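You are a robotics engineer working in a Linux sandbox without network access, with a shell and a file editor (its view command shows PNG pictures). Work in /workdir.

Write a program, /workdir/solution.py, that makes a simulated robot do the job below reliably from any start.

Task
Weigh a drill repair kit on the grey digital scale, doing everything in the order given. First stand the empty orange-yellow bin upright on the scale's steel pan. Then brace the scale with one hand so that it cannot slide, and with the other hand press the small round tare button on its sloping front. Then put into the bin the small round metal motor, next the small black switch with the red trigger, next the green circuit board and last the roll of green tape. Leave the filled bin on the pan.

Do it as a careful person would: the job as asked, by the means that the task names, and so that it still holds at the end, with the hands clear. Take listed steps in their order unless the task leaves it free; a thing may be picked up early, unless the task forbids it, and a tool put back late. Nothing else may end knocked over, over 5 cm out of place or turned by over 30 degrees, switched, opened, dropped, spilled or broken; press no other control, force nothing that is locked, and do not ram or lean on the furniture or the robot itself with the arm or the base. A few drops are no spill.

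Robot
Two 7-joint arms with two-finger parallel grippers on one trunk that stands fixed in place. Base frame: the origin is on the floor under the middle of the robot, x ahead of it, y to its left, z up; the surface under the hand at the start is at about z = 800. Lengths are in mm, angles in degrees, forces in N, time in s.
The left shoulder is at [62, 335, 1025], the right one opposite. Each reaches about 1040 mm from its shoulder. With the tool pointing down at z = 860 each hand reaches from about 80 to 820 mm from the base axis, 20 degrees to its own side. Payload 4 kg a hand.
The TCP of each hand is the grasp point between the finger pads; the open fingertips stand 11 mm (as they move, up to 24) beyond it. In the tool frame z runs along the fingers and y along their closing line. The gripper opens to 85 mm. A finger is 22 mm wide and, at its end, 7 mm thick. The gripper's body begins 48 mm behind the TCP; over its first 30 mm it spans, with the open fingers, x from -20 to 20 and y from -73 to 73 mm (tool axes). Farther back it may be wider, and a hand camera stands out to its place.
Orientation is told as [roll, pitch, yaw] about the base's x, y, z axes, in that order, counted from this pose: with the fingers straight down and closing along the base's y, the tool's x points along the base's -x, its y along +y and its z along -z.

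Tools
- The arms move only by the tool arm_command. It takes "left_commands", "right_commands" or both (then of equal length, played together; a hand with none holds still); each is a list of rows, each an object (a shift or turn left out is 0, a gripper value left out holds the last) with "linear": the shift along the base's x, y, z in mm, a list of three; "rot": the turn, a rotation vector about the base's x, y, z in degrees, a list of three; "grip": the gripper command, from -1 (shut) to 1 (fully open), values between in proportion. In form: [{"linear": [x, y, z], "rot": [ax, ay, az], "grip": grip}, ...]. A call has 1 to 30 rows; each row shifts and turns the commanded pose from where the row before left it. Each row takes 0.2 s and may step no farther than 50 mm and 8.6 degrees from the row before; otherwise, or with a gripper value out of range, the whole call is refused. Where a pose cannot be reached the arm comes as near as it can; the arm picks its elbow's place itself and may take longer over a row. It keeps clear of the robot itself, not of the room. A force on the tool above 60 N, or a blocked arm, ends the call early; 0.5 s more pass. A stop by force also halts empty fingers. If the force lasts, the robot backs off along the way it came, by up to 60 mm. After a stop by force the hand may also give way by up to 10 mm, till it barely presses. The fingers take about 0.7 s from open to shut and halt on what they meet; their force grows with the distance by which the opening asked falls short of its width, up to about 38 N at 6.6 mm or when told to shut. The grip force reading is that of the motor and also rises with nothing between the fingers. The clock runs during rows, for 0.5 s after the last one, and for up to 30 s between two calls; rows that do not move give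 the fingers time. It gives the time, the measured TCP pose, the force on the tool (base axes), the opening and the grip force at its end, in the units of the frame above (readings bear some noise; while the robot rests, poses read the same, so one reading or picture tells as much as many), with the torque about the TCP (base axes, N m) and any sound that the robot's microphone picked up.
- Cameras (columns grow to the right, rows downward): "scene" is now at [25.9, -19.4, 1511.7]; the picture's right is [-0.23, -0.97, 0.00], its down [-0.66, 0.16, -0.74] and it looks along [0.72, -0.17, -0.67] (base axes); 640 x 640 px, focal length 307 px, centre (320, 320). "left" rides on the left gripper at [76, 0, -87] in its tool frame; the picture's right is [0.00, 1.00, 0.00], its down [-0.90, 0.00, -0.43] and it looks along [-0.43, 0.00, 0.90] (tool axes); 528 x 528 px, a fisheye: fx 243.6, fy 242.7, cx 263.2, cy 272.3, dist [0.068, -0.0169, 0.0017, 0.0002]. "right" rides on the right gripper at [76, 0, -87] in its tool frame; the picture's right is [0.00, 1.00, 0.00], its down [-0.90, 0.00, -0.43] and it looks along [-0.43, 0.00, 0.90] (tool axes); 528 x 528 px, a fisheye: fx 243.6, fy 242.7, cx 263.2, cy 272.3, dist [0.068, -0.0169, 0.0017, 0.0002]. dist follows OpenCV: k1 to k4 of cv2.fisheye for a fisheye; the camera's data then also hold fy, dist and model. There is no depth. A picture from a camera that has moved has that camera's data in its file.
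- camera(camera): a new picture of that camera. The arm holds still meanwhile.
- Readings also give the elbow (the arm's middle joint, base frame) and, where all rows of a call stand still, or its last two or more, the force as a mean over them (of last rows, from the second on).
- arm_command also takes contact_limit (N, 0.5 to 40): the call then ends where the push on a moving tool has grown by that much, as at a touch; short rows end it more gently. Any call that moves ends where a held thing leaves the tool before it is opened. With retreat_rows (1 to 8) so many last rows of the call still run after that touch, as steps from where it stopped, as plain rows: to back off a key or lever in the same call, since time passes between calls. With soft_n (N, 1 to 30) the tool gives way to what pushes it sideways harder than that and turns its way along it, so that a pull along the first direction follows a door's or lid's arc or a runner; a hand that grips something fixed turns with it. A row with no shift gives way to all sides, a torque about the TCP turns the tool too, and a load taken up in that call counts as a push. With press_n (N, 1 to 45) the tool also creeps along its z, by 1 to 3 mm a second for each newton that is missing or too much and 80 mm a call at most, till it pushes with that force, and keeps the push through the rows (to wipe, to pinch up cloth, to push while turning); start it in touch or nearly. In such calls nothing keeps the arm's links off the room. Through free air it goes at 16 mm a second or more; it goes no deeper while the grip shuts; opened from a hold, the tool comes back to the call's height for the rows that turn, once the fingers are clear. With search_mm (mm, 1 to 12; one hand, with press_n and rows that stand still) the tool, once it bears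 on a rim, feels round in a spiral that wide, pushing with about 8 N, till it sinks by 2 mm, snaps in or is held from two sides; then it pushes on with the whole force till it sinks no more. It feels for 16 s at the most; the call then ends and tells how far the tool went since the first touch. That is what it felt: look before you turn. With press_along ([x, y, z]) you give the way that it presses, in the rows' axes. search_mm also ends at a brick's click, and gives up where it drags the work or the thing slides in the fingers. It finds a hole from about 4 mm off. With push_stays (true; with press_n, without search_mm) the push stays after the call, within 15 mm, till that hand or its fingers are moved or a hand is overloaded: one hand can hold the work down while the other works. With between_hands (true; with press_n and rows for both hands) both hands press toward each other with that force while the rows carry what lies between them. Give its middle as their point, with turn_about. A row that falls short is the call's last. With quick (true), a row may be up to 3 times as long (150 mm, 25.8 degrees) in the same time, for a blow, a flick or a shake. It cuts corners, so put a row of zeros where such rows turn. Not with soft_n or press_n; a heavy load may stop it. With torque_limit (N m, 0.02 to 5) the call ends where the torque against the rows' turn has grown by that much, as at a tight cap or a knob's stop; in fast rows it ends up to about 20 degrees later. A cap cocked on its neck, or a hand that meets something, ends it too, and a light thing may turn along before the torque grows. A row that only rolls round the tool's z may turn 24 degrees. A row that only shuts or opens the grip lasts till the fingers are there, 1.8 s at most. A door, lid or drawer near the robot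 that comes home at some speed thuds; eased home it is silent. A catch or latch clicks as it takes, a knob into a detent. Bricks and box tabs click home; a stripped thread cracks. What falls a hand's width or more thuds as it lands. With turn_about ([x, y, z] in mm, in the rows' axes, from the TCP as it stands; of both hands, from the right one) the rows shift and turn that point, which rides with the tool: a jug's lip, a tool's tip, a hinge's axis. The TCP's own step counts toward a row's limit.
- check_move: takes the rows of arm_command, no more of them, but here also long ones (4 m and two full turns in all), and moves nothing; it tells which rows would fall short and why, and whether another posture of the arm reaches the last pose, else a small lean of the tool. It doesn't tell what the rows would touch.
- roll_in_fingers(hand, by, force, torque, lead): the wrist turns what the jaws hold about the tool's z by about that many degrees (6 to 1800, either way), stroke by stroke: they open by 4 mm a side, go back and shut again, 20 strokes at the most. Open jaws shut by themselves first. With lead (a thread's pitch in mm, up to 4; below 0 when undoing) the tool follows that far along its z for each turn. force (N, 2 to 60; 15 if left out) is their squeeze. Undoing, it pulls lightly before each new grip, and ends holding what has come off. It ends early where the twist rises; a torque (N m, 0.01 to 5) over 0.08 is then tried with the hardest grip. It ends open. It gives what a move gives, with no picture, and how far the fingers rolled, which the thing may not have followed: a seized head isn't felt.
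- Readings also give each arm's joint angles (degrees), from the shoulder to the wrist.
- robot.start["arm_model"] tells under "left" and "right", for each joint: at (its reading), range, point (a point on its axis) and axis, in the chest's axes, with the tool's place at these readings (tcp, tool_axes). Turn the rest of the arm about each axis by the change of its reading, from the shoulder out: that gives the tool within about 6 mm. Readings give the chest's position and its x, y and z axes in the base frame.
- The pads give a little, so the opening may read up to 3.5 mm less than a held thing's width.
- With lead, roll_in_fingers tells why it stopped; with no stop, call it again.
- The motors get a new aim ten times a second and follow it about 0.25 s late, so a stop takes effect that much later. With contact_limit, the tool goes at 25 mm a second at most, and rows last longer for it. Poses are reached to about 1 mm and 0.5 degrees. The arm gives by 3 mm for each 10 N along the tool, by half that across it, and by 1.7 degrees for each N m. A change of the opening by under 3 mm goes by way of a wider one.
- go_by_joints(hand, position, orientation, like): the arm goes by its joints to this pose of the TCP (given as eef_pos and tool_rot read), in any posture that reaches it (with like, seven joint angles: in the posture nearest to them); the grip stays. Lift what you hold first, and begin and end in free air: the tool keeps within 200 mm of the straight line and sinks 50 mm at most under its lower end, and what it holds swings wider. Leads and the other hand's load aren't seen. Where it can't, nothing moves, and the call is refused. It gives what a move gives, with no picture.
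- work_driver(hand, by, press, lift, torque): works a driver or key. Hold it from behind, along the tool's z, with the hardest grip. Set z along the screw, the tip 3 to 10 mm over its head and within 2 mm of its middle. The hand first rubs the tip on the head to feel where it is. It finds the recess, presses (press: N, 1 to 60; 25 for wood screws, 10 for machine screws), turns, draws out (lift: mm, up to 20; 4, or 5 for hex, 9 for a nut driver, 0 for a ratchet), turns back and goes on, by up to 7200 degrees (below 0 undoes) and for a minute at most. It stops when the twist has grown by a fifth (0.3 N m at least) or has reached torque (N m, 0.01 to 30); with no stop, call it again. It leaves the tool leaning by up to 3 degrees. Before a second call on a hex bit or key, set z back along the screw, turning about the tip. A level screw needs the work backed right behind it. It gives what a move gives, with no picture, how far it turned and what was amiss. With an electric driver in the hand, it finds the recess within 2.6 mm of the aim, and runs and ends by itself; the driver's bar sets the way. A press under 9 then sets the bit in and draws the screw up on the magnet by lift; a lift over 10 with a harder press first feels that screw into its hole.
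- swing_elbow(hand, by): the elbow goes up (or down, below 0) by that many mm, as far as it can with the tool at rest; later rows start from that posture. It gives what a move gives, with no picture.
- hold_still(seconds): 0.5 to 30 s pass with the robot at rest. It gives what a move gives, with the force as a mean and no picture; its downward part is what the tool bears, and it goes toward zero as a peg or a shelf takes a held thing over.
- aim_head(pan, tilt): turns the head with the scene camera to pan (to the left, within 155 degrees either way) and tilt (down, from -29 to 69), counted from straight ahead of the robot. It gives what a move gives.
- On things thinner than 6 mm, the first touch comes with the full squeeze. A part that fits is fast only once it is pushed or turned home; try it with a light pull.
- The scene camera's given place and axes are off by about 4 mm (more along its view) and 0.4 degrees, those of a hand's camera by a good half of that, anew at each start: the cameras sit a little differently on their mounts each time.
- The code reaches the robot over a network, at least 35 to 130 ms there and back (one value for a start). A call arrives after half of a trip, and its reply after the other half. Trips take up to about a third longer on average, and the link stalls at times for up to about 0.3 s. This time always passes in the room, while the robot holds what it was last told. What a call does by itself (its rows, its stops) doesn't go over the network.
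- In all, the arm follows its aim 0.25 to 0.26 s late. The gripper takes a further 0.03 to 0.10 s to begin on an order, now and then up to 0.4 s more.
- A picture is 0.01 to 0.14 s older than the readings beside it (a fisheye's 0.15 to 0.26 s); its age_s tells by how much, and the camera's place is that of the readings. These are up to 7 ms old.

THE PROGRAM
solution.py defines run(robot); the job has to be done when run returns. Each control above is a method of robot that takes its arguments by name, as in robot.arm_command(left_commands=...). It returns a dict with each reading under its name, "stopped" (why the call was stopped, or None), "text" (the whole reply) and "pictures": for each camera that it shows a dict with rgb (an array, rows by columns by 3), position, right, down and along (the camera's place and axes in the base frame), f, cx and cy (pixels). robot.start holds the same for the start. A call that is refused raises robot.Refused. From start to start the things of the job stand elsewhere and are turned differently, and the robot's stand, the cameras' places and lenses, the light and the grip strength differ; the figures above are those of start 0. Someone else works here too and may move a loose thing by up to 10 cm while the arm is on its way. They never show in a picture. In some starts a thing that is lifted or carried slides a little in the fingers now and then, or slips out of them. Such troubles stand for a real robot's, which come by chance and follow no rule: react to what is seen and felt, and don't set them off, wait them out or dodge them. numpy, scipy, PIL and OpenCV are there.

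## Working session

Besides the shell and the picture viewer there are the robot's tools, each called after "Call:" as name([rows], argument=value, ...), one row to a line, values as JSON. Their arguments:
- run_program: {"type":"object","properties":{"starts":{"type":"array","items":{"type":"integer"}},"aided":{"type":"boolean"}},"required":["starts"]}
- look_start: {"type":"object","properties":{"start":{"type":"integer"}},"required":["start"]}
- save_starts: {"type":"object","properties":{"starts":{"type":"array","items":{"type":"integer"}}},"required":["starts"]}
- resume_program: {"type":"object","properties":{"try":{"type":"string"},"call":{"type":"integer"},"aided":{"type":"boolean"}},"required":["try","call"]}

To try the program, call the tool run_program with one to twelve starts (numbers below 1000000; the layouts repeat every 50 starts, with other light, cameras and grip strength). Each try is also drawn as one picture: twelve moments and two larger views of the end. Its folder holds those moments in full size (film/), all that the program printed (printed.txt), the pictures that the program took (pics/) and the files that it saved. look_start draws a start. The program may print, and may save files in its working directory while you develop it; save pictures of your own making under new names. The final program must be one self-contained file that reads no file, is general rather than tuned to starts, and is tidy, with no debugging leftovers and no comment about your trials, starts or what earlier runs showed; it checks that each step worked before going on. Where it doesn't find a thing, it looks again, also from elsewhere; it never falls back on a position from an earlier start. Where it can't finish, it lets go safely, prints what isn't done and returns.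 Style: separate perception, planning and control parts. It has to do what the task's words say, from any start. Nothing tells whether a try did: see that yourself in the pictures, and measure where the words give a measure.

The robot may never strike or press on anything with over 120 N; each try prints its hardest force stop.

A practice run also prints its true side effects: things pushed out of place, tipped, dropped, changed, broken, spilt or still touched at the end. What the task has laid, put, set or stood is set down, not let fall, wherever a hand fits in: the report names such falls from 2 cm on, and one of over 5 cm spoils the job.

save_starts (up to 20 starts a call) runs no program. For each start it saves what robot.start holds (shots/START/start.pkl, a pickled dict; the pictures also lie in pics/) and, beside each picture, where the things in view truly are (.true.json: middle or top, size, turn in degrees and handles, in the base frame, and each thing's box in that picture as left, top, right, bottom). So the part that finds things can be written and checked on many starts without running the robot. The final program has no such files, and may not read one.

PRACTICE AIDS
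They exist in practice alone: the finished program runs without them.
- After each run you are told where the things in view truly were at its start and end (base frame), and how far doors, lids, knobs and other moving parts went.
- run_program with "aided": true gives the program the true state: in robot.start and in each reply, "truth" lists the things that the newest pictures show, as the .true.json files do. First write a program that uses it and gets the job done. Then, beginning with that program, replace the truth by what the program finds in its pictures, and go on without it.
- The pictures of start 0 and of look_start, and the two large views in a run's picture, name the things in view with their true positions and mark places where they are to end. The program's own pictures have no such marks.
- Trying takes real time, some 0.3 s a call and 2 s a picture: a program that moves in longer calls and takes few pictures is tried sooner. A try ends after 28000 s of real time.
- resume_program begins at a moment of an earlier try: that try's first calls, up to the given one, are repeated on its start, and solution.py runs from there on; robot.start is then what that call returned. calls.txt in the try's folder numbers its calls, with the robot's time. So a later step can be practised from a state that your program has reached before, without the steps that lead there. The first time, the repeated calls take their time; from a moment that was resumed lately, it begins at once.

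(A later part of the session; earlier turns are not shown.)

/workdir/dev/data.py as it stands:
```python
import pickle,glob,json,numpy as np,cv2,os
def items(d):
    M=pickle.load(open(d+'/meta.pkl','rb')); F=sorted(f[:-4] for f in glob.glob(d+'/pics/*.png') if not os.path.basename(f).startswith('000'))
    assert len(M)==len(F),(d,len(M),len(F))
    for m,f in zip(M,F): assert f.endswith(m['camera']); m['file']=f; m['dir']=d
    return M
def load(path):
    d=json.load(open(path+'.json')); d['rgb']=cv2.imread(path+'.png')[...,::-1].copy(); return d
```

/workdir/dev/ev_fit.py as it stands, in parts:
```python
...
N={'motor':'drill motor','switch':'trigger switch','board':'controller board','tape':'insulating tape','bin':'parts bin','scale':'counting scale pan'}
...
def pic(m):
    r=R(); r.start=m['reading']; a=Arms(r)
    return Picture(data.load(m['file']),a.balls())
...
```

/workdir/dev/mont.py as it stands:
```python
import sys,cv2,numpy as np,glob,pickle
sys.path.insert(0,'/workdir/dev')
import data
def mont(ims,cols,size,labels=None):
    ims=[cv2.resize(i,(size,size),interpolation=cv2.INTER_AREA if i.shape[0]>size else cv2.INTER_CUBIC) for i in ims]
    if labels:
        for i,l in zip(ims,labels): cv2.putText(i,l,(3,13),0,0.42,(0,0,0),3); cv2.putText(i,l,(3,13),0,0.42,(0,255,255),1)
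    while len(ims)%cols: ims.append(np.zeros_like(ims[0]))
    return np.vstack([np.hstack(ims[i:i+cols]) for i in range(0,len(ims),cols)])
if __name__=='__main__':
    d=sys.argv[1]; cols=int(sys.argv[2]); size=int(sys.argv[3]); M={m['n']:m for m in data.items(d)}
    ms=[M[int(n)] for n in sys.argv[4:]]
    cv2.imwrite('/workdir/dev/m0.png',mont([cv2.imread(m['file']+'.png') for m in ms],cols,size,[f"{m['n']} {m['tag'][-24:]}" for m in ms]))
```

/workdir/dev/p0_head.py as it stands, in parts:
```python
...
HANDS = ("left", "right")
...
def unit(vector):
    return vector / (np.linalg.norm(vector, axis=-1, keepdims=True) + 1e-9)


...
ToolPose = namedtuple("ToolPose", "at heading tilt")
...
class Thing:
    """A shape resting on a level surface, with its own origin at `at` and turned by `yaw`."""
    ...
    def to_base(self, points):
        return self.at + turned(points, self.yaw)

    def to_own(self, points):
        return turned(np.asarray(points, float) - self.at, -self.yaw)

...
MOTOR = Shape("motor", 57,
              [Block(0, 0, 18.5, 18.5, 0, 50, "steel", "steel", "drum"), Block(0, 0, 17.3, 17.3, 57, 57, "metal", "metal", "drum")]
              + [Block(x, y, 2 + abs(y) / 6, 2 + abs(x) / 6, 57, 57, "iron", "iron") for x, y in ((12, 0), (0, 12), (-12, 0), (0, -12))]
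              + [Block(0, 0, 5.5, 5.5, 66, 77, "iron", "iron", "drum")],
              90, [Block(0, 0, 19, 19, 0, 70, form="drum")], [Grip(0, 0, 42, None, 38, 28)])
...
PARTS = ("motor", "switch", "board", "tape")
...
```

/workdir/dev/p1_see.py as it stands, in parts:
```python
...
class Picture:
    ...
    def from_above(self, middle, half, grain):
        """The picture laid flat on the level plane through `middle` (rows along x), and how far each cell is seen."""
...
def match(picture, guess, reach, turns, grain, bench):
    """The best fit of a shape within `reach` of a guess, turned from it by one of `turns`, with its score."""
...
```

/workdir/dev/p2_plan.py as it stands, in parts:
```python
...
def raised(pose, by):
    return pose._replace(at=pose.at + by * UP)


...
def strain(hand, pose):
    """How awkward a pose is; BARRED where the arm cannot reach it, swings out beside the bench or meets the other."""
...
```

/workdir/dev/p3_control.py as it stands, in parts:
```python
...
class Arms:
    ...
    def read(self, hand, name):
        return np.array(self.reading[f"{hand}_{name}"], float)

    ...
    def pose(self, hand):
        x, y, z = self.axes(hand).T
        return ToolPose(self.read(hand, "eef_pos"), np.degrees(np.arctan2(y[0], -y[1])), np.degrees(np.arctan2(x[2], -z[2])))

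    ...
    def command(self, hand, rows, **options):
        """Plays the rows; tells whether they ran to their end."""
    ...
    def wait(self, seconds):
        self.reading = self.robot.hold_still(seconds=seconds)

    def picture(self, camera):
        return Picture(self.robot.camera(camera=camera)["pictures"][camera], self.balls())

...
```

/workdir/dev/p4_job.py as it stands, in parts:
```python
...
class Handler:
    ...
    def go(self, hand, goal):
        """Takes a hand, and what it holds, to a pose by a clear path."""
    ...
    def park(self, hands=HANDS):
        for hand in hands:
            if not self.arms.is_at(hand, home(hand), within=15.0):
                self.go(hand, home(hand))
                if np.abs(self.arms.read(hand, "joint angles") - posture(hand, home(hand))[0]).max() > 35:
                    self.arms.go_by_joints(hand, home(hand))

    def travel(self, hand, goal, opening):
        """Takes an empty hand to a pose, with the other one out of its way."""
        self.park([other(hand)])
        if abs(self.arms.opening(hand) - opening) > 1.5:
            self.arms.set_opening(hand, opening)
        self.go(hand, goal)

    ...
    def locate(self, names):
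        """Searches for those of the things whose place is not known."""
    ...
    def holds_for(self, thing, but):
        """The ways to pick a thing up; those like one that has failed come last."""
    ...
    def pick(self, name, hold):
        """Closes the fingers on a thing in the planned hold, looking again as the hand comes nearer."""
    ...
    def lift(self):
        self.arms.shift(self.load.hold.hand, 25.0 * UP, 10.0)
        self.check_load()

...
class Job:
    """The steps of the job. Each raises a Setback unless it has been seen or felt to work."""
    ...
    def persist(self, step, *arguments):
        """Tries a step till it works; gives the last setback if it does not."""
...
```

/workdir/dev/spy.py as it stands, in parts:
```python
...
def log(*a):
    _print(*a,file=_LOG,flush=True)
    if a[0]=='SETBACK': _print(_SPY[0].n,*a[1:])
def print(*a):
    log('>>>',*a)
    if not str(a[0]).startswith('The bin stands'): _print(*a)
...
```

```bash
cd /workdir && cat > dev/ctx.py <<'EOF'
import sys,re
d=sys.argv[1]; a,b=int(sys.argv[2]),int(sys.argv[3]); cur=0
for l in open(f'/workdir/runs/{d}/log.txt'):
    m=re.match(r'(\d+) ',l)
    if m: cur=int(m.group(1))
    if a<=cur<=b:
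        l=l.rstrip().replace('put_into_bin/','').replace('stand_bin_on_pan','sbp')
        if len(sys.argv)<5: l=re.sub(r' q \[[^\]]*\]','',l)
        print(l.replace(' (left hand)','').replace(' (right hand)','').replace('the force on the tool changed by as much as','F')[:200])
EOF
python3 dev/ctx.py 009_start10 50 68; python3 dev/ctx.py 009_start21 51 56; python3 dev/ctx.py 009_start8 100 106; grep -h "SET \|CPU" runs/009*/log.txt | tr -s ' ' | tr '\n' ';'
```

```text
50 pick/travel/go/follow R t 122.2 [424.6, 229.7, 928.9] [0, 27, -52] F [-0.3, -0.5, 0.6] op 62.3
51 pick/aim PIC right  motor:[451, 316, 828] y146.0 t0
      note motor 0 [450. 316. 800.] -22 s0.61 err [-1.5  0.2] -168 t0
52 pick/aim/wait R t 124.9 [423.8, 229.4, 928.3] [0, 27, -52] F [0.4, 0.5, 0.1] op 62.3
53 pick/aim PIC right
      note motor 0 [450. 316. 800.] -22 s0.61 err [-1.5  0.2] -168 t0
SETBACK the motor is not where it was seen
54 clear_hands/shift R t 126.7 [424.4, 230.5, 1003.2] [0, 27, -52] F [-1.1, -0.1, 0.3] op 62.3
55 pick/travel/go/follow R t 141.4 [449.8, 311.5, 929.4] [0, 27, -67] F [-0.2, 1.0, 0.1] op 62.3
56 pick/aim PIC right
      note motor 0 [450. 315. 800.] -22 s0.65 err [-1.5 -0.6] -168 t0
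57 pick/follow R t 142.7 [453.1, 309.0, 908.8] [0, 27, -68] F [0.0, -0.8, -1.2] op 62.3
58 pick/aim PIC right
      note motor 0 [449. 315. 800.] -22 s0.63 err [-2.3 -0.6] -168 t0
59 pick/feel_toward R t 146.8 [450.3, 309.2, 852.6] [0, 27, -68] F [0.7, -0.1, -0.2] op 62.3
60 pick/set_opening R t 148.0 [450.5, 309.1, 853.1] [0, 27, -68] F [-0.6, -0.3, -0.1] op 37.3
61 lift/shift R t 149.2 [450.7, 309.7, 878.5] [0, 27, -68] F [0.2, 0.0, -2.2] op 37.3
62 lay_in_bin/go/follow R t 153.1 [680.1, 45.9, 999.8] [0, 27, -152] F [0.5, -1.0, -0.1] op 0.2 stopped in row 17: the held thing left the tool; the commanded pose is now th heard: thud
63 lay_in_bin/go/check_load/set_opening R t 154.5 [679.2, 47.2, 999.5] [-1, 27, -152] F [-1.0, -0.3, 0.3] op 61.9
SETBACK the motor has slipped out of the fingers
64 clear_hands/shift R t 155.9 [681.2, 45.6, 1074.0] [0, 27, -152] F [-0.1, 0.2, -0.8] op 61.9
65 locate/views PIC right  motor:[641, 145, 828] y84.0 t0
      note motor 0 [641. 149. 800.] 13 s0.68 err [0.4 3.9] -71 t0
66 pick/travel/go/follow R t 181.7 [633.8, 146.4, 928.9] [0, 27, -137] F [0.6, 0.0, -0.3] op 61.9
67 pick/aim PIC right
      note motor 0 [641. 145. 800.] 13 s0.70 err [0.4 0. ] -71 t0
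68 pick/follow R t 183.2 [637.7, 141.6, 909.8] [0, 28, -137] F [-0.7, -0.3, 0.0] op 61.9
51 pick/aim/wait R t 132.1 [330.7, -368.7, 1200.3] [0, 15, -165] F [1.0, -0.2, 0.0] op 0.0
52 pick/aim PIC left  motor:[484, 251, 828] y119.0 t0
SETBACK the motor is no longer where it was
53 clear_hands/shift L t 135.9 [527.9, 319.5, 984.9] [0, 34, -113] F [0.6, 0.2, -0.5] op 62.5
54 locate/views PIC left
      note motor 0 [485. 253. 800.] -42 s0.57 err [1.5 1.6] -161 t0
55 pick/travel/go/follow L t 167.4 [480.1, 245.0, 928.5] [0, 34, -117] F [0.2, -0.2, 0.3] op 62.5
56 pick/aim PIC left
      note motor 0 [485. 251. 800.] -42 s0.64 err [1.5 0. ] -161 t0
100 pick/aim PIC left  board:[647, -60, 809] y67.0 t0
      note board 0 [667. -78. 800.] 76 s0.52 err [ 19.6 -17.7] 9 t0
101 pick/aim/wait R t 246.7 [327.9, -370.2, 1200.5] [0, 15, -165] F [0.4, 0.2, 0.4] op 0.0
102 pick/aim PIC left  board:[625, -36, 809] y68.0 t0
SETBACK the board is no longer where it was
103 clear_hands/shift L t 248.2 [691.7, -105.2, 931.1] [0, 41, 88] F [0.6, -0.1, 0.2] op 63.5
104 locate/views PIC left
105 locate/views/park/go/follow L t 255.1 [330.9, 368.3, 1199.1] [0, 16, 165] F [-0.5, 0.7, -0.1] op 63.5
106 locate/views/aim_head R t 256.1 [327.9, -370.2, 1200.5] [0, 15, -165] F [0.5, 0.7, 0.1] op 0.0
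 SET bin True [ 0.8 -0.2 4.3]; SET motor True [-1.1 1.2 1.7]; SET switch True [0.5 0.2 3.6]; SET board True [-3.2 0.1 6.9]; SET tape True [-0. -0.8 1.1];CPU 108.233499816; SET bin True [ 1.3 0.2 -0.1]; SET motor True [-0.7 0.7 1.1]; SET switch True [ 0.9 -0.7 0.6]; SET board True [ 1.4 -0.7 1.6]; SET tape True [0.3 1.3 0.9];CPU 75.209825008; SET bin True [0.8 0.4 0.1]; SET motor True [-0.5 1.8 0.2]; SET switch True [-0.6 0.4 0.5]; SET switch True [-0.5 1.9 -1.2]; SET board True [1.5 1.3 1. ]; SET tape True [-0.5 -3. 6.3];CPU 118.26353843000001; SET bin True [-2.6 0.6 0.3]; SET motor True [-0.5 2.2 1.9]; SET switch True [0.2 0. 1.4]; SET switch True [ 0.1 -0.5 0.7]; SET board True [1.3 0.6 0.3]; SET tape True [-0.1 -0.2 1.9];CPU 84.998639637;
```

```bash
cd /workdir && python3 - <<'EOF'
import sys; sys.path.insert(0,'dev')
import data,cv2
from mont import mont
L=[('009_start21',50),('009_start21',52),('009_start21',54),('009_start8',100),('009_start8',102),('009_start8',104),('009_start10',65),('009_start10',51)]
ims=[];labs=[]
for d,n in L:
    m=[m for m in data.items('runs/'+d) if m['n']==n][0]; ims.append(cv2.imread(m['file']+'.png')); labs.append(f'{d}:{n}')
print([t for t in m['truth'] if 'motor' in t['name']])
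cv2.imwrite('dev/m0.png',mont(ims,4,400,labs))
EOF
```

```text
[{'name': 'drill motor', 'centre': [451.0, 316.0, 828.0], 'size': [38.0, 38.0, 57.0], 'yaw': 146.0, 'tilt': 0, 'foot_top_z': [800.0, 857.0]}, {'name': 'motor pinion', 'centre': [451.0, 316.0, 872.0], 'moves': 'slides', 'axis': [0.0, 0.0, -1.0], 'now': 0.0, 'shut_open': [0.0, 6.0]}]
```

View /workdir/dev/m0.png

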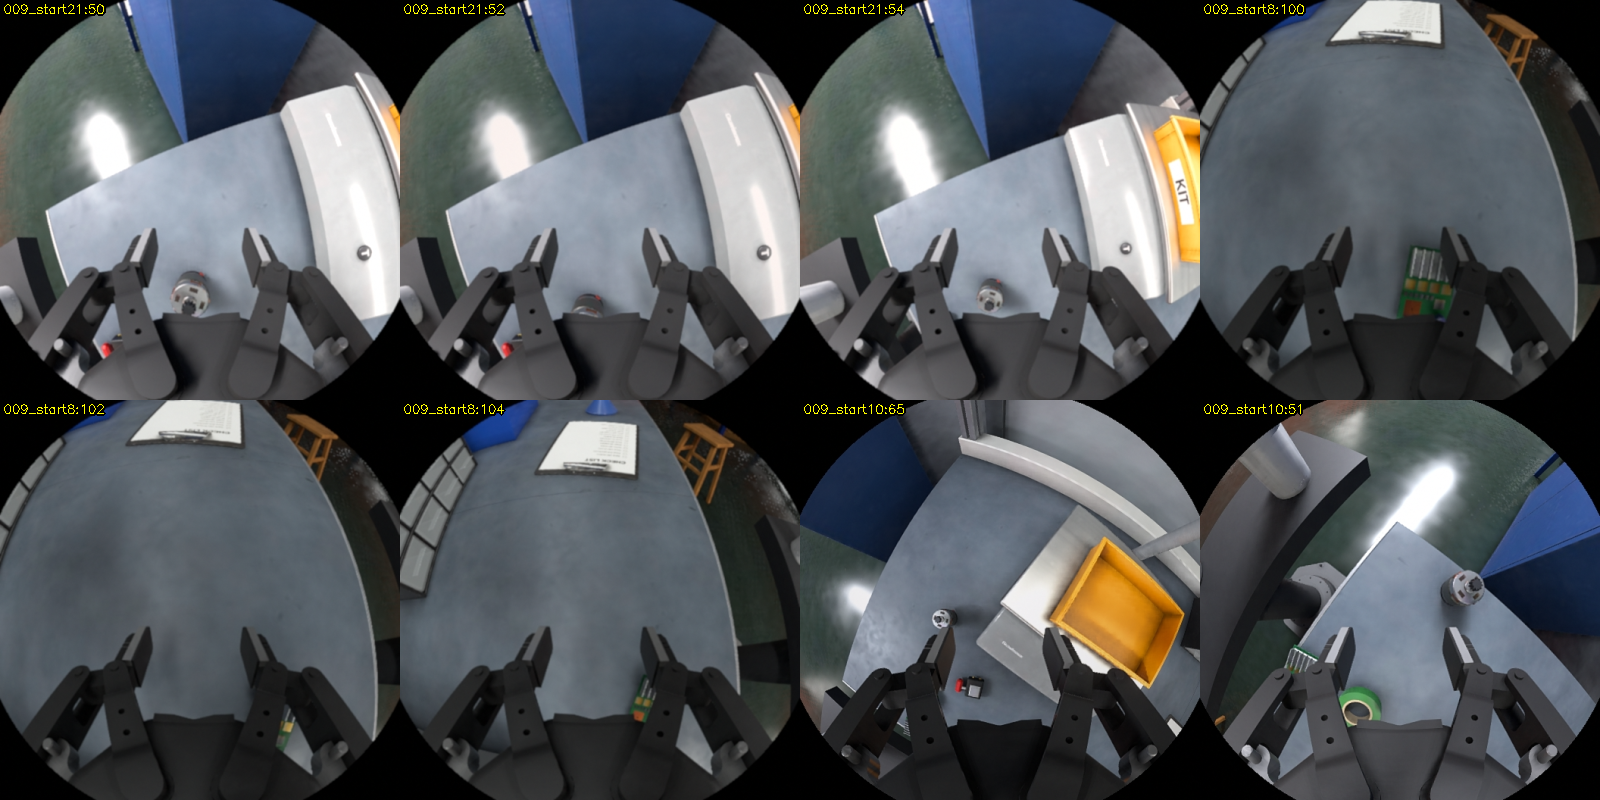

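```bash
cd /workdir/dev && cat > x_drop.py <<'EOF'

def run(robot):
    job=Job(robot); job.persist(job.survey); H=job.handler; A=job.arms; B=job.bench
    rng=np.random.default_rng(int(abs(B.scale.at[0]*7+B.scale.at[1])))
    for name in PARTS:
        def drop():
            H.locate([name]); part=B.things[name]; hold=H.holds_for(part,[name])[0]; H.pick(name,hold); H.lift()
            hand=hold.hand; p=A.pose(hand); front=B.scale.to_base([rng.choice([-175,-260,-300]),rng.uniform(-110,110),0])
            to=front-p.at; to[2]=0; way=unit(to); z=p.at[2]-25+rng.uniform(110,190)
            start=p._replace(at=np.array([*(front-45*way)[:2],z]),tilt=p.tilt+rng.uniform(-12,12))
            if strain(hand,start)>100: start=raised(p,z-p.at[2])
            H.go(hand,start)
            H.load=None
            A.command(hand,[{'linear':(20*way).tolist(),'grip':1.0}]*4); A.wait(3.0)
            A.picture(hand); H.park(); A.picture('scene'); t=_TRUE[name]
            print(name,[int(v) for v in t['centre']],'tilt',t['tilt'],t['foot_top_z'],'from',np.round(B.scale.to_own(front)[0]),np.round(np.array(t['centre'][:2])-front[:2]))
            at=np.array([*t['centre'][:2],800.])
            B.things[name]=Thing(MOTOR._replace(name=name),at,0); B.missing.discard(name)
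            if t['centre'][2]>790:
                O=sorted([(float(strain(h,q))+rng.uniform(0,3),h,q) for h in HANDS for hd in range(-90,91,30) for q in [ToolPose(at+[0,0,125.],hd,float(rng.choice([10,20,27,34])))]],key=lambda o:o[0])
                _,h,q=O[0]; H.travel(h,q,85.); A.picture(h); H.travel(h,raised(q,130),85.); A.picture(h)
        job.persist(drop)
EOF
python3 - <<'PY'
parts=[open(f).read().strip('\n') for f in ('p0_head.py','p1_see.py','p2_plan.py','p3_control.py','p4_job.py')]
open('../solution.py','w').write('\n\n\n'.join(parts)+'\n'+open('x_drop.py').read()+open('spy.py').read())
PY
```

```text
(no output)
```

Call:
run_program(starts=[17,18,22,27,31,37], aided=true)

```text
start 17: the program ran to its end; ended at 142 s after 79 calls; force stops 0; side effects: motor was dropped, not set down; switch was dropped, not set down; stock board was dropped, not set down; bat tape was dropped, not set down; drill motor was let fall 19 cm into its place; trigger switch was let fall 10 cm into its place; picture: runs/010_start17/film.png
truly, at the start (base frame, mm): parts bin middle [646.0, -254.0, 825.0], turned -34.0 degrees; counting scale pan top [791.0, 155.0, 905.0], turned -97.0 degrees; counting scale middle [771.0, 158.0, 1010.0], turned -97.0 degrees; counting scale tare button middle [621.0, 116.0, 864.0], slid to -0.0 (shut 0.0, open 2.0); drill motor middle [504.0, 244.0, 828.0], turned 109.0 degrees; trigger switch middle [493.0, 28.0, 809.0], turned 160.0 degrees; controller board middle [432.0, -81.0, 809.0], turned -167.0 degrees; insulating tape middle [413.0, 287.0, 809.0], turned -1.0 degrees; motor pinion middle [504.0, 244.0, 872.0], slid to 0.0 (shut 0.0, open 6.0); switch trigger middle [461.0, 36.0, 809.0], slid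 to -0.0 (shut 0.0, open 7.0); crib counter first drawer middle [438.0, -100.0, 696.0], slid to 0.0 (shut 0.0, open 320.0)
truly, at the end (base frame, mm): parts bin middle [646.0, -254.0, 825.0], turned -34.0 degrees; counting scale pan top [791.0, 155.0, 905.0], turned -97.0 degrees; counting scale middle [771.0, 158.0, 1010.0], turned -97.0 degrees; counting scale tare button middle [621.0, 116.0, 864.0], slid to -0.0 (shut 0.0, open 2.0); drill motor middle [490.0, 218.0, 828.0], turned 99.0 degrees; trigger switch middle [511.0, 66.0, 809.0], turned 159.0 degrees; controller board middle [428.0, 158.0, 809.0], turned -113.0 degrees; insulating tape middle [529.0, 286.0, 809.0], turned -46.0 degrees; motor pinion middle [490.0, 218.0, 872.0], slid to 0.0 (shut 0.0, open 6.0); switch trigger middle [479.0, 75.0, 809.0], slid to -0.0 (shut 0.0, open 7.0)
truly, parts that move: counting scale tare button slides from 0 (shut) to 2 (open) mm: -0 at the start, -0 to -0 on the way, -0 at the end; motor pinion slides from 0 (shut) to 6 (open) mm: 0 at the start, 0 to 0 on the way, 0 at the end; switch trigger slides from 0 (shut) to 7 (open) mm: -0 at the start, -0 to -0 on the way, -0 at the end; crib counter first drawer slides from 0 (shut) to 320 (open) mm: 0 at the start, 0 to 0 on the way, 0 at the end
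motor [490, 218, 828] tilt 0 [800.0, 857.0] from -175.0 [-131.   30.]
switch [511, 66, 809] tilt 0 [800.0, 818.0] from -260.0 [-15. -43.]
board [428, 158, 809] tilt 0 [800.0, 818.0] from -300.0 [-68. -38.]
tape [529, 286, 809] tilt 180 [800.0, 819.0] from -260.0 [-14.  40.]

start 18: the program ran to its end; ended at 151 s after 79 calls; force stops 0; side effects: bat tape was dropped, not set down; motor was dropped, not set down; switch was dropped, not set down; stock board was dropped, not set down; drill motor was let fall 15 cm into its place; trigger switch was let fall 13 cm into its place; picture: runs/010_start18/film.png
truly, at the start (base frame, mm): parts bin middle [497.0, -344.0, 825.0], turned 5.0 degrees; counting scale pan top [824.0, 66.0, 905.0], turned -84.0 degrees; counting scale middle [804.0, 64.0, 1010.0], turned -84.0 degrees; drill motor middle [318.0, 192.0, 828.0], turned -179.0 degrees; trigger switch middle [291.0, 381.0, 809.0], turned -86.0 degrees; controller board middle [578.0, -169.0, 809.0], turned 94.0 degrees; insulating tape middle [477.0, 155.0, 809.0], turned -77.0 degrees; motor pinion middle [318.0, 192.0, 872.0], slid to 0.0 (shut 0.0, open 6.0); switch trigger middle [296.0, 348.0, 810.0], slid to -0.0 (shut 0.0, open 7.0); crib counter first drawer middle [438.0, 100.0, 696.0], slid to 0.0 (shut 0.0, open 320.0)
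truly, at the end (base frame, mm): parts bin middle [497.0, -344.0, 825.0], turned 5.0 degrees; counting scale pan top [824.0, 66.0, 905.0], turned -84.0 degrees; counting scale middle [804.0, 64.0, 1010.0], turned -84.0 degrees; counting scale tare button middle [667.0, -10.0, 864.0], slid to -0.0 (shut 0.0, open 2.0); drill motor middle [426.0, 49.0, 819.0], turned -129.0 degrees; trigger switch middle [521.0, -39.0, 809.0], turned 45.0 degrees; controller board middle [533.0, 100.0, 809.0], turned 99.0 degrees; insulating tape middle [481.0, 175.0, 809.0], turned -164.0 degrees; motor pinion middle [392.0, 77.0, 819.0], slid to 0.0 (shut 0.0, open 6.0); switch trigger middle [546.0, -18.0, 808.0], slid to -0.0 (shut 0.0, open 7.0); crib counter first drawer middle [438.0, 100.0, 696.0], slid to 0.0 (shut 0.0, open 320.0)
truly, parts that move: motor pinion slides from 0 (shut) to 6 (open) mm: 0 at the start, 0 to 0 on the way, 0 at the end; switch trigger slides from 0 (shut) to 7 (open) mm: -0 at the start, -0 to -0 on the way, -0 at the end; crib counter first drawer slides from 0 (shut) to 320 (open) mm: 0 at the start, 0 to 0 on the way, 0 at the end; top left small parts cabinet drawer slides from 0 (shut) to 125 (open) mm: 0 at the start, 0 to 0 on the way, 0 at the end; second left small parts cabinet drawer slides from 0 (shut) to 125 (open) mm: 0 at the start, 0 to 0 on the way, 0 at the end; third left small parts cabinet drawer slides from 0 (shut) to 125 (open) mm: 0 at the start, 0 to 0 on the way, 0 at the end; counting scale tare button slides from 0 (shut) to 2 (open) mm: -0 at the start, -0 to -0 on the way, -0 at the end; bottom left small parts cabinet drawer slides from 0 (shut) to 125 (open) mm: 0 at the start, 0 to 0 on the way, 0 at the end
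motor [426, 49, 819] tilt 90 [796.0, 842.0] from -300.0 [-116.  113.]
switch [521, -39, 809] tilt 180 [800.0, 818.0] from -300.0 [-18.  -3.]
board [533, 100, 809] tilt 0 [800.0, 818.0] from -300.0 [ 4. 37.]
tape [481, 175, 809] tilt 180 [800.0, 819.0] from -300.0 [-43.  64.]

start 22: the program ran to its end; ended at 230 s after 131 calls; force stops 0; side effects: motor was dropped, not set down; switch was dropped, not set down; stock board was dropped, not set down; bat tape was dropped, not set down; drill motor was let fall 13 cm into its place; trigger switch was let fall 11 cm into its place; picture: runs/010_start22/film.png
truly, at the start (base frame, mm): parts bin middle [695.0, -345.0, 825.0], turned -5.0 degrees; counting scale pan top [832.0, 206.0, 905.0], turned -104.0 degrees; counting scale middle [813.0, 211.0, 1010.0], turned -104.0 degrees; counting scale tare button middle [659.0, 187.0, 864.0], slid to -0.0 (shut 0.0, open 2.0); drill motor middle [482.0, 448.0, 828.0], turned 22.0 degrees; trigger switch middle [465.0, 56.0, 809.0], turned -171.0 degrees; controller board middle [586.0, -176.0, 809.0], turned -160.0 degrees; insulating tape middle [544.0, 170.0, 809.0], turned -178.0 degrees; clipboard middle [530.0, -713.0, 809.0], turned -10.0 degrees; switch trigger middle [433.0, 48.0, 809.0], slid to -0.0 (shut 0.0, open 7.0)
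truly, at the end (base frame, mm): parts bin middle [695.0, -345.0, 825.0], turned -5.0 degrees; counting scale pan top [832.0, 206.0, 905.0], turned -104.0 degrees; counting scale middle [813.0, 211.0, 1010.0], turned -104.0 degrees; counting scale tare button middle [659.0, 187.0, 864.0], slid to -0.0 (shut 0.0, open 2.0); drill motor middle [554.0, 266.0, 828.0], turned 38.0 degrees; trigger switch middle [585.0, 210.0, 809.0], turned -169.0 degrees; controller board middle [538.0, 113.0, 809.0], turned -178.0 degrees; insulating tape middle [528.0, 171.0, 831.0], turned 110.0 degrees; motor pinion middle [554.0, 266.0, 872.0], slid to 0.0 (shut 0.0, open 6.0); switch trigger middle [553.0, 200.0, 809.0], slid to -0.0 (shut 0.0, open 7.0); crib counter first drawer middle [488.0, 50.0, 696.0], slid to 0.0 (shut 0.0, open 320.0)
truly, parts that move: counting scale tare button slides from 0 (shut) to 2 (open) mm: -0 at the start, -0 to -0 on the way, -0 at the end; switch trigger slides from 0 (shut) to 7 (open) mm: -0 at the start, -0 to -0 on the way, -0 at the end; crib counter first drawer slides from 0 (shut) to 320 (open) mm: 0 at the start, 0 to 0 on the way, 0 at the end; motor pinion slides from 0 (shut) to 6 (open) mm: 0 at the start, 0 to 0 on the way, 0 at the end; third left small parts cabinet drawer slides from 0 (shut) to 125 (open) mm: 0 at the start, 0 to 0 on the way, 0 at the end; second left small parts cabinet drawer slides from 0 (shut) to 125 (open) mm: 0 at the start, 0 to 0 on the way, 0 at the end; bottom left small parts cabinet drawer slides from 0 (shut) to 125 (open) mm: 0 at the start, 0 to 0 on the way, 0 at the end; top left small parts cabinet drawer slides from 0 (shut) to 125 (open) mm: 0 at the start, 0 to 0 on the way, 0 at the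 end
motor [554, 262, 828] tilt 0 [800.0, 857.0] from -260.0 [-14.  46.]
switch [586, 196, 815] tilt 23 [800.0, 830.0] from -260.0 [ 12. -45.]
board [588, -181, 809] tilt 0 [800.0, 818.0] from -260.0 [  -5. -496.]
63 the left arm falls short
70 the board is not where it was seen
81 the board has slipped out of the fingers
board [538, 113, 809] tilt 0 [800.0, 818.0] from -300.0 [ 19. -75.]
109 the tape has slipped out of the fingers
tape [528, 171, 831] tilt 90 [788.0, 874.0] from -300.0 [  2. -41.]

start 27: the program ran to its end; ended at 150 s after 79 calls; force stops 0; side effects: motor was dropped, not set down; switch was dropped, not set down; stock board was dropped, not set down; bat tape was dropped, not set down; drill motor was let fall 12 cm into its place; trigger switch was let fall 17 cm into its place; picture: runs/010_start27/film.png
truly, at the start (base frame, mm): parts bin middle [821.0, -305.0, 825.0], turned 121.0 degrees; counting scale pan top [900.0, 75.0, 905.0], turned -90.0 degrees; counting scale middle [880.0, 75.0, 1010.0], turned -90.0 degrees; counting scale tare button middle [736.0, 15.0, 864.0], slid to -0.0 (shut 0.0, open 2.0); drill motor middle [644.0, 329.0, 828.0], turned -25.0 degrees; trigger switch middle [659.0, 160.0, 809.0], turned -168.0 degrees; controller board middle [575.0, -70.0, 809.0], turned 14.0 degrees; insulating tape middle [617.0, 46.0, 809.0], turned 96.0 degrees
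truly, at the end (base frame, mm): parts bin middle [821.0, -305.0, 825.0], turned 121.0 degrees; counting scale pan top [900.0, 75.0, 905.0], turned -90.0 degrees; counting scale middle [880.0, 75.0, 1010.0], turned -90.0 degrees; counting scale tare button middle [736.0, 15.0, 864.0], slid to -0.0 (shut 0.0, open 2.0); drill motor middle [568.0, 119.0, 819.0], turned -78.0 degrees; trigger switch middle [637.0, 130.0, 809.0], turned 24.0 degrees; controller board middle [664.0, 77.0, 811.0], turned -33.0 degrees; insulating tape middle [605.0, 44.0, 809.0], turned 78.0 degrees; motor pinion middle [525.0, 110.0, 819.0], slid to 0.0 (shut 0.0, open 6.0); switch trigger middle [668.0, 141.0, 808.0], slid to -0.0 (shut 0.0, open 7.0); crib counter first drawer middle [588.0, -150.0, 696.0], slid to 0.0 (shut 0.0, open 320.0)
truly, parts that move: counting scale tare button slides from 0 (shut) to 2 (open) mm: -0 at the start, -0 to -0 on the way, -0 at the end; switch trigger slides from 0 (shut) to 7 (open) mm: -0 at the start, -0 to -0 on the way, -0 at the end; motor pinion slides from 0 (shut) to 6 (open) mm: 0 at the start, 0 to 0 on the way, 0 at the end; crib counter first drawer slides from 0 (shut) to 320 (open) mm: 0 at the start, 0 to 0 on the way, 0 at the end
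motor [572, 122, 819] tilt 90 [792.0, 846.0] from -300.0 [-32.  19.]
switch [638, 128, 809] tilt 180 [800.0, 818.0] from -175.0 [-91.  11.]
board [663, 72, 816] tilt 147 [789.0, 843.0] from -300.0 [ 59. -86.]
tape [605, 44, 809] tilt 0 [800.0, 819.0] from -300.0 [  1. -39.]

start 31: the program ran to its end; ended at 156 s after 89 calls; force stops 0; side effects: motor was dropped, not set down; switch was dropped, not set down; stock board was dropped, not set down; bat tape was dropped, not set down; drill motor was let fall 15 cm into its place; trigger switch was let fall 18 cm into its place; picture: runs/010_start31/film.png
truly, at the start (base frame, mm): parts bin middle [461.0, -306.0, 825.0], turned -51.0 degrees; counting scale pan top [825.0, 62.0, 905.0], turned -98.0 degrees; counting scale middle [805.0, 65.0, 1010.0], turned -98.0 degrees; counting scale tare button middle [654.0, 27.0, 864.0], slid to -0.0 (shut 0.0, open 2.0); drill motor middle [425.0, 353.0, 828.0], turned 77.0 degrees; trigger switch middle [390.0, 88.0, 809.0], turned -90.0 degrees; controller board middle [474.0, 69.0, 809.0], turned -67.0 degrees; insulating tape middle [486.0, 190.0, 809.0], turned -13.0 degrees; motor pinion middle [425.0, 353.0, 872.0], slid to 0.0 (shut 0.0, open 6.0); switch trigger middle [393.0, 55.0, 809.0], slid to -0.0 (shut 0.0, open 7.0); crib counter first drawer middle [438.0, 0.0, 696.0], slid to 0.0 (shut 0.0, open 320.0)
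truly, at the end (base frame, mm): parts bin middle [461.0, -306.0, 825.0], turned -51.0 degrees; counting scale pan top [825.0, 62.0, 905.0], turned -98.0 degrees; counting scale middle [805.0, 65.0, 1010.0], turned -98.0 degrees; counting scale tare button middle [654.0, 27.0, 864.0], slid to -0.0 (shut 0.0, open 2.0); drill motor middle [357.0, 169.0, 819.0], turned -65.0 degrees; trigger switch middle [567.0, 103.0, 809.0], turned -57.0 degrees; controller board middle [509.0, -15.0, 809.0], turned -65.0 degrees; insulating tape middle [556.0, 28.0, 809.0], turned -61.0 degrees; switch trigger middle [582.0, 73.0, 808.0], slid to -0.0 (shut 0.0, open 7.0); motor pinion middle [317.0, 151.0, 819.0], slid to 0.0 (shut 0.0, open 6.0); crib counter first drawer middle [438.0, 0.0, 696.0], slid to 0.0 (shut 0.0, open 320.0)
truly, parts that move: counting scale tare button slides from 0 (shut) to 2 (open) mm: -0 at the start, -0 to -0 on the way, -0 at the end; motor pinion slides from 0 (shut) to 6 (open) mm: 0 at the start, 0 to 0 on the way, 0 at the end; switch trigger slides from 0 (shut) to 7 (open) mm: -0 at the start, -0 to -0 on the way, -0 at the end; crib counter first drawer slides from 0 (shut) to 320 (open) mm: 0 at the start, 0 to 0 on the way, 0 at the end; second left small parts cabinet drawer slides from 0 (shut) to 125 (open) mm: 0 at the start, 0 to 0 on the way, 0 at the end; top left small parts cabinet drawer slides from 0 (shut) to 125 (open) mm: 0 at the start, 0 to 0 on the way, 0 at the end
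motor [357, 169, 819] tilt 90 [798.0, 840.0] from -260.0 [-228.   -7.]
29 the switch is not where it was seen
switch [557, 103, 809] tilt 180 [800.0, 818.0] from -300.0 [27. 28.]
board [518, -10, 809] tilt 0 [800.0, 818.0] from -260.0 [-40.  -3.]
71 the tape is not where it was seen
tape [556, 28, 809] tilt 0 [800.0, 819.0] from -260.0 [-10. -19.]

start 37: the program ran to its end; ended at 160 s after 90 calls; force stops 0; side effects: motor was dropped, not set down; switch was dropped, not set down; stock board was dropped, not set down; bat tape was dropped, not set down; drill motor was let fall 17 cm into its place; trigger switch was let fall 12 cm into its place; picture: runs/010_start37/film.png
truly, at the start (base frame, mm): parts bin middle [658.0, -401.0, 825.0], turned -130.0 degrees; counting scale pan top [853.0, 22.0, 905.0], turned -88.0 degrees; counting scale middle [833.0, 21.0, 1010.0], turned -88.0 degrees; counting scale tare button middle [691.0, -43.0, 864.0], slid to -0.0 (shut 0.0, open 2.0); drill motor middle [436.0, 415.0, 828.0], turned 51.0 degrees; trigger switch middle [577.0, 312.0, 809.0], turned -155.0 degrees; controller board middle [524.0, -210.0, 809.0], turned 95.0 degrees; insulating tape middle [571.0, 167.0, 809.0], turned 113.0 degrees; motor pinion middle [436.0, 415.0, 872.0], slid to 0.0 (shut 0.0, open 6.0); crib counter first drawer middle [538.0, 0.0, 696.0], slid to 0.0 (shut 0.0, open 320.0); switch trigger middle [548.0, 295.0, 809.0], slid to -0.0 (shut 0.0, open 7.0)
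truly, at the end (base frame, mm): parts bin middle [658.0, -401.0, 825.0], turned -130.0 degrees; counting scale pan top [853.0, 22.0, 905.0], turned -88.0 degrees; counting scale middle [833.0, 21.0, 1010.0], turned -88.0 degrees; counting scale tare button middle [691.0, -43.0, 864.0], slid to -0.0 (shut 0.0, open 2.0); drill motor middle [511.0, 364.0, 828.0], turned 67.0 degrees; trigger switch middle [550.0, 89.0, 821.0], turned -110.0 degrees; controller board middle [567.0, -44.0, 809.0], turned 113.0 degrees; insulating tape middle [636.0, -22.0, 830.0], turned 120.0 degrees; switch trigger middle [539.0, 58.0, 818.0], slid to -0.0 (shut 0.0, open 7.0); crib counter first drawer middle [538.0, 0.0, 696.0], slid to 0.0 (shut 0.0, open 320.0); motor pinion middle [511.0, 364.0, 872.0], slid to 0.0 (shut 0.0, open 6.0)
truly, parts that move: counting scale tare button slides from 0 (shut) to 2 (open) mm: -0 at the start, -0 to -0 on the way, -0 at the end; motor pinion slides from 0 (shut) to 6 (open) mm: 0 at the start, 0 to 0 on the way, 0 at the end; crib counter first drawer slides from 0 (shut) to 320 (open) mm: 0 at the start, 0 to 0 on the way, 0 at the end; switch trigger slides from 0 (shut) to 7 (open) mm: -0 at the start, -0 to -0 on the way, -0 at the end; second left small parts cabinet drawer slides from 0 (shut) to 125 (open) mm: 0 at the start, 0 to 0 on the way, 0 at the end; third left small parts cabinet drawer slides from 0 (shut) to 125 (open) mm: 0 at the start, 0 to 0 on the way, 0 at the end; top left small parts cabinet drawer slides from 0 (shut) to 125 (open) mm: 0 at the start, 0 to 0 on the way, 0 at the end; bottom left small parts cabinet drawer slides from 0 (shut) to 125 (open) mm: 0 at the start, 0 to 0 on the way, 0 at the end
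14 the fingers have missed the motor
19 the motor is not where it was seen
motor [511, 364, 828] tilt 0 [800.0, 857.0] from -175.0 [-169.  295.]
switch [550, 89, 821] tilt 90 [800.0, 842.0] from -300.0 [-5. 28.]
board [586, -39, 809] tilt 0 [800.0, 818.0] from -260.0 [-13.  24.]
tape [636, -22, 830] tilt 57 [788.0, 872.0] from -175.0 [-49.  59.]
```

```bash
cd /workdir && cat > dev/tumbled.py <<'EOF'
import sys; args=sys.argv[1:]
exec(open('/workdir/dev/ev_fit.py').read().split("if __name__")[0])
def cases(pattern='/workdir/runs/010*'):
    out=[]
    for d in sorted(glob.glob(pattern)):
        M=data.items(d); S=[i for i,m in enumerate(M) if m['camera']=='scene' and m['tag']=='drop']
        for i in S:
            if i+2>=len(M) or M[i+1]['tag']!='drop': continue
            tcp=np.array(M[i+1]['reading'][M[i+1]['camera']+'_eef_pos'])
            c=[(np.linalg.norm(np.array(t['centre'][:2])-tcp[:2]),n,t) for n in PARTS for t in M[i+1]['truth'] if t['name']==N[n]]
            _,n,t=min(c,key=lambda x:x[0])
            out.append((d,n,t,M[i-1],M[i],M[i+1],M[i+2],M))
    return out
if __name__=='__main__':
    ims=[];labs=[]
    for d,n,t,a,s,h,h2,M in cases():
        if t['tilt']<10 or (n=='tape' and t['tilt']>170): continue
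        at=np.array([*t['centre'][:2],815.])
        for m in (h,h2,s):
            rgb,seen=pic(m).from_above(at,70.,0.7); ims.append(rgb[::-1,::-1,::-1].astype(np.uint8).copy()); labs.append(f"{d[-2:]} {n} t{t['tilt']} y{t['yaw']}")
    cv2.imwrite('/workdir/dev/m0.png',mont(ims,9,200,labs))
EOF
python3 dev/tumbled.py; python3 dev/ctx.py 010_start22 58 66 q;  python3 dev/ctx.py 010_start37 8 20
```

```text
58 drop/park/go/follow R t 112.9 [330.1, -369.0, 1197.9] [0, 15, -165] F [0.7, -0.7, 0.9] op 85.4 q [-14, -15, 2, 93, -7, 89, 31]
59 drop PIC scene
>>> board [588, -181, 809] tilt 0 [800.0, 818.0] from -260.0 [  -5. -496.]
60 drop/travel/go/follow L t 117.9 [587.0, -180.9, 922.5] [0, 10, 150] F [-0.4, -0.1, -1.2] op 85.3 q [43, 61, -9, 29, 11, 80, -18]
61 drop PIC left
62 drop/travel/go/follow L t 119.7 [588.4, -181.0, 996.3] [0, 10, 150] F [0.4, -0.1, 0.3] op 85.3 q [45, 67, -6, 2, 9, 101, -14]  left hand out of reach, approached as far as the arm can: row 3 (row 3
63 drop/travel/go/follow L t 120.7 [586.8, -180.3, 1002.0] [0, 10, 150] F [-0.3, -0.1, 0.9] op 85.3 q [45, 67, -6, 1, 9, 102, -14]  left hand out of reach, approached as far as the arm can: row 1 (row
SETBACK the left arm falls short
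64 clear_hands/shift L t 121.8 [586.7, -179.3, 1010.8] [0, 11, 150] F [-0.9, 0.3, -0.6] op 85.3 q [45, 66, -6, 2, 9, 101, -14]  left hand out of reach, approached as far as the arm can: row 1 (row 1: 
65 drop/pick/travel/park/go/follow L t 126.5 [330.5, 373.3, 1201.2] [0, 15, 165] F [0.6, -0.6, 0.1] op 85.3 q [-11, -14, 5, 92, -6, 90, 30]
66 drop/pick/travel/set_opening R t 127.5 [330.5, -368.9, 1197.7] [0, 15, -165] F [0.5, 0.8, 0.0] op 62.3 q [-14, -14, 2, 93, -7, 89, 30]
8 drop/pick/travel/go/follow L t 29.2 [439.3, 416.8, 923.4] [0, 0, 158] F [0.5, 1.1, 0.6] op 62.6
9 drop/pick/aim PIC left
      note motor 0 [436. 416. 800.] -22 s0.64 err [0.3 1. ] -73 t0
10 drop/pick/follow L t 30.6 [438.0, 415.1, 908.0] [0, 0, 158] F [-0.2, -1.0, 0.4] op 62.6
11 drop/pick/aim PIC left
      note motor 0 [436. 415. 800.] -22 s0.62 err [-0.5  0.2] -73 t0
12 drop/pick/feel_toward L t 35.0 [435.8, 415.2, 850.2] [0, 0, 158] F [-0.5, 0.0, 0.4] op 62.6
13 drop/pick/set_opening L t 36.2 [435.6, 415.3, 849.9] [0, 0, 158] F [0.9, 0.9, 0.3] op 0.3
14 drop/pick/set_opening L t 37.6 [435.6, 415.3, 849.9] [0, 0, 158] F [0.1, 0.5, 0.1] op 62.0
SETBACK the fingers have missed the motor
15 clear_hands/shift L t 39.0 [436.4, 414.3, 926.0] [0, 0, 158] F [-0.4, 0.3, -0.7] op 62.0
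16 drop/pick/travel/go/follow L t 42.2 [434.4, 415.0, 927.2] [0, 10, -112] F [-0.3, 0.1, 0.1] op 62.0
17 drop/pick/aim PIC left  motor:[505, 370, 828] y53.0 t0
      note motor 0 [505. 369. 800.] -22 s0.62 err [-0.4 -0.5] -75 t0
18 drop/pick/aim/wait R t 45.2 [330.4, -369.8, 1200.1] [0, 15, -165] F [0.5, 1.2, 0.6] op 84.9
19 drop/pick/aim PIC left
      note motor 0 [505. 369. 800.] -22 s0.63 err [-0.4 -0.5] -75 t0
SETBACK the motor is not where it was seen
20 clear_hands/shift L t 46.9 [432.9, 414.4, 1001.8] [0, 10, -112] F [0.1, -0.4, -0.7] op 62.0
```

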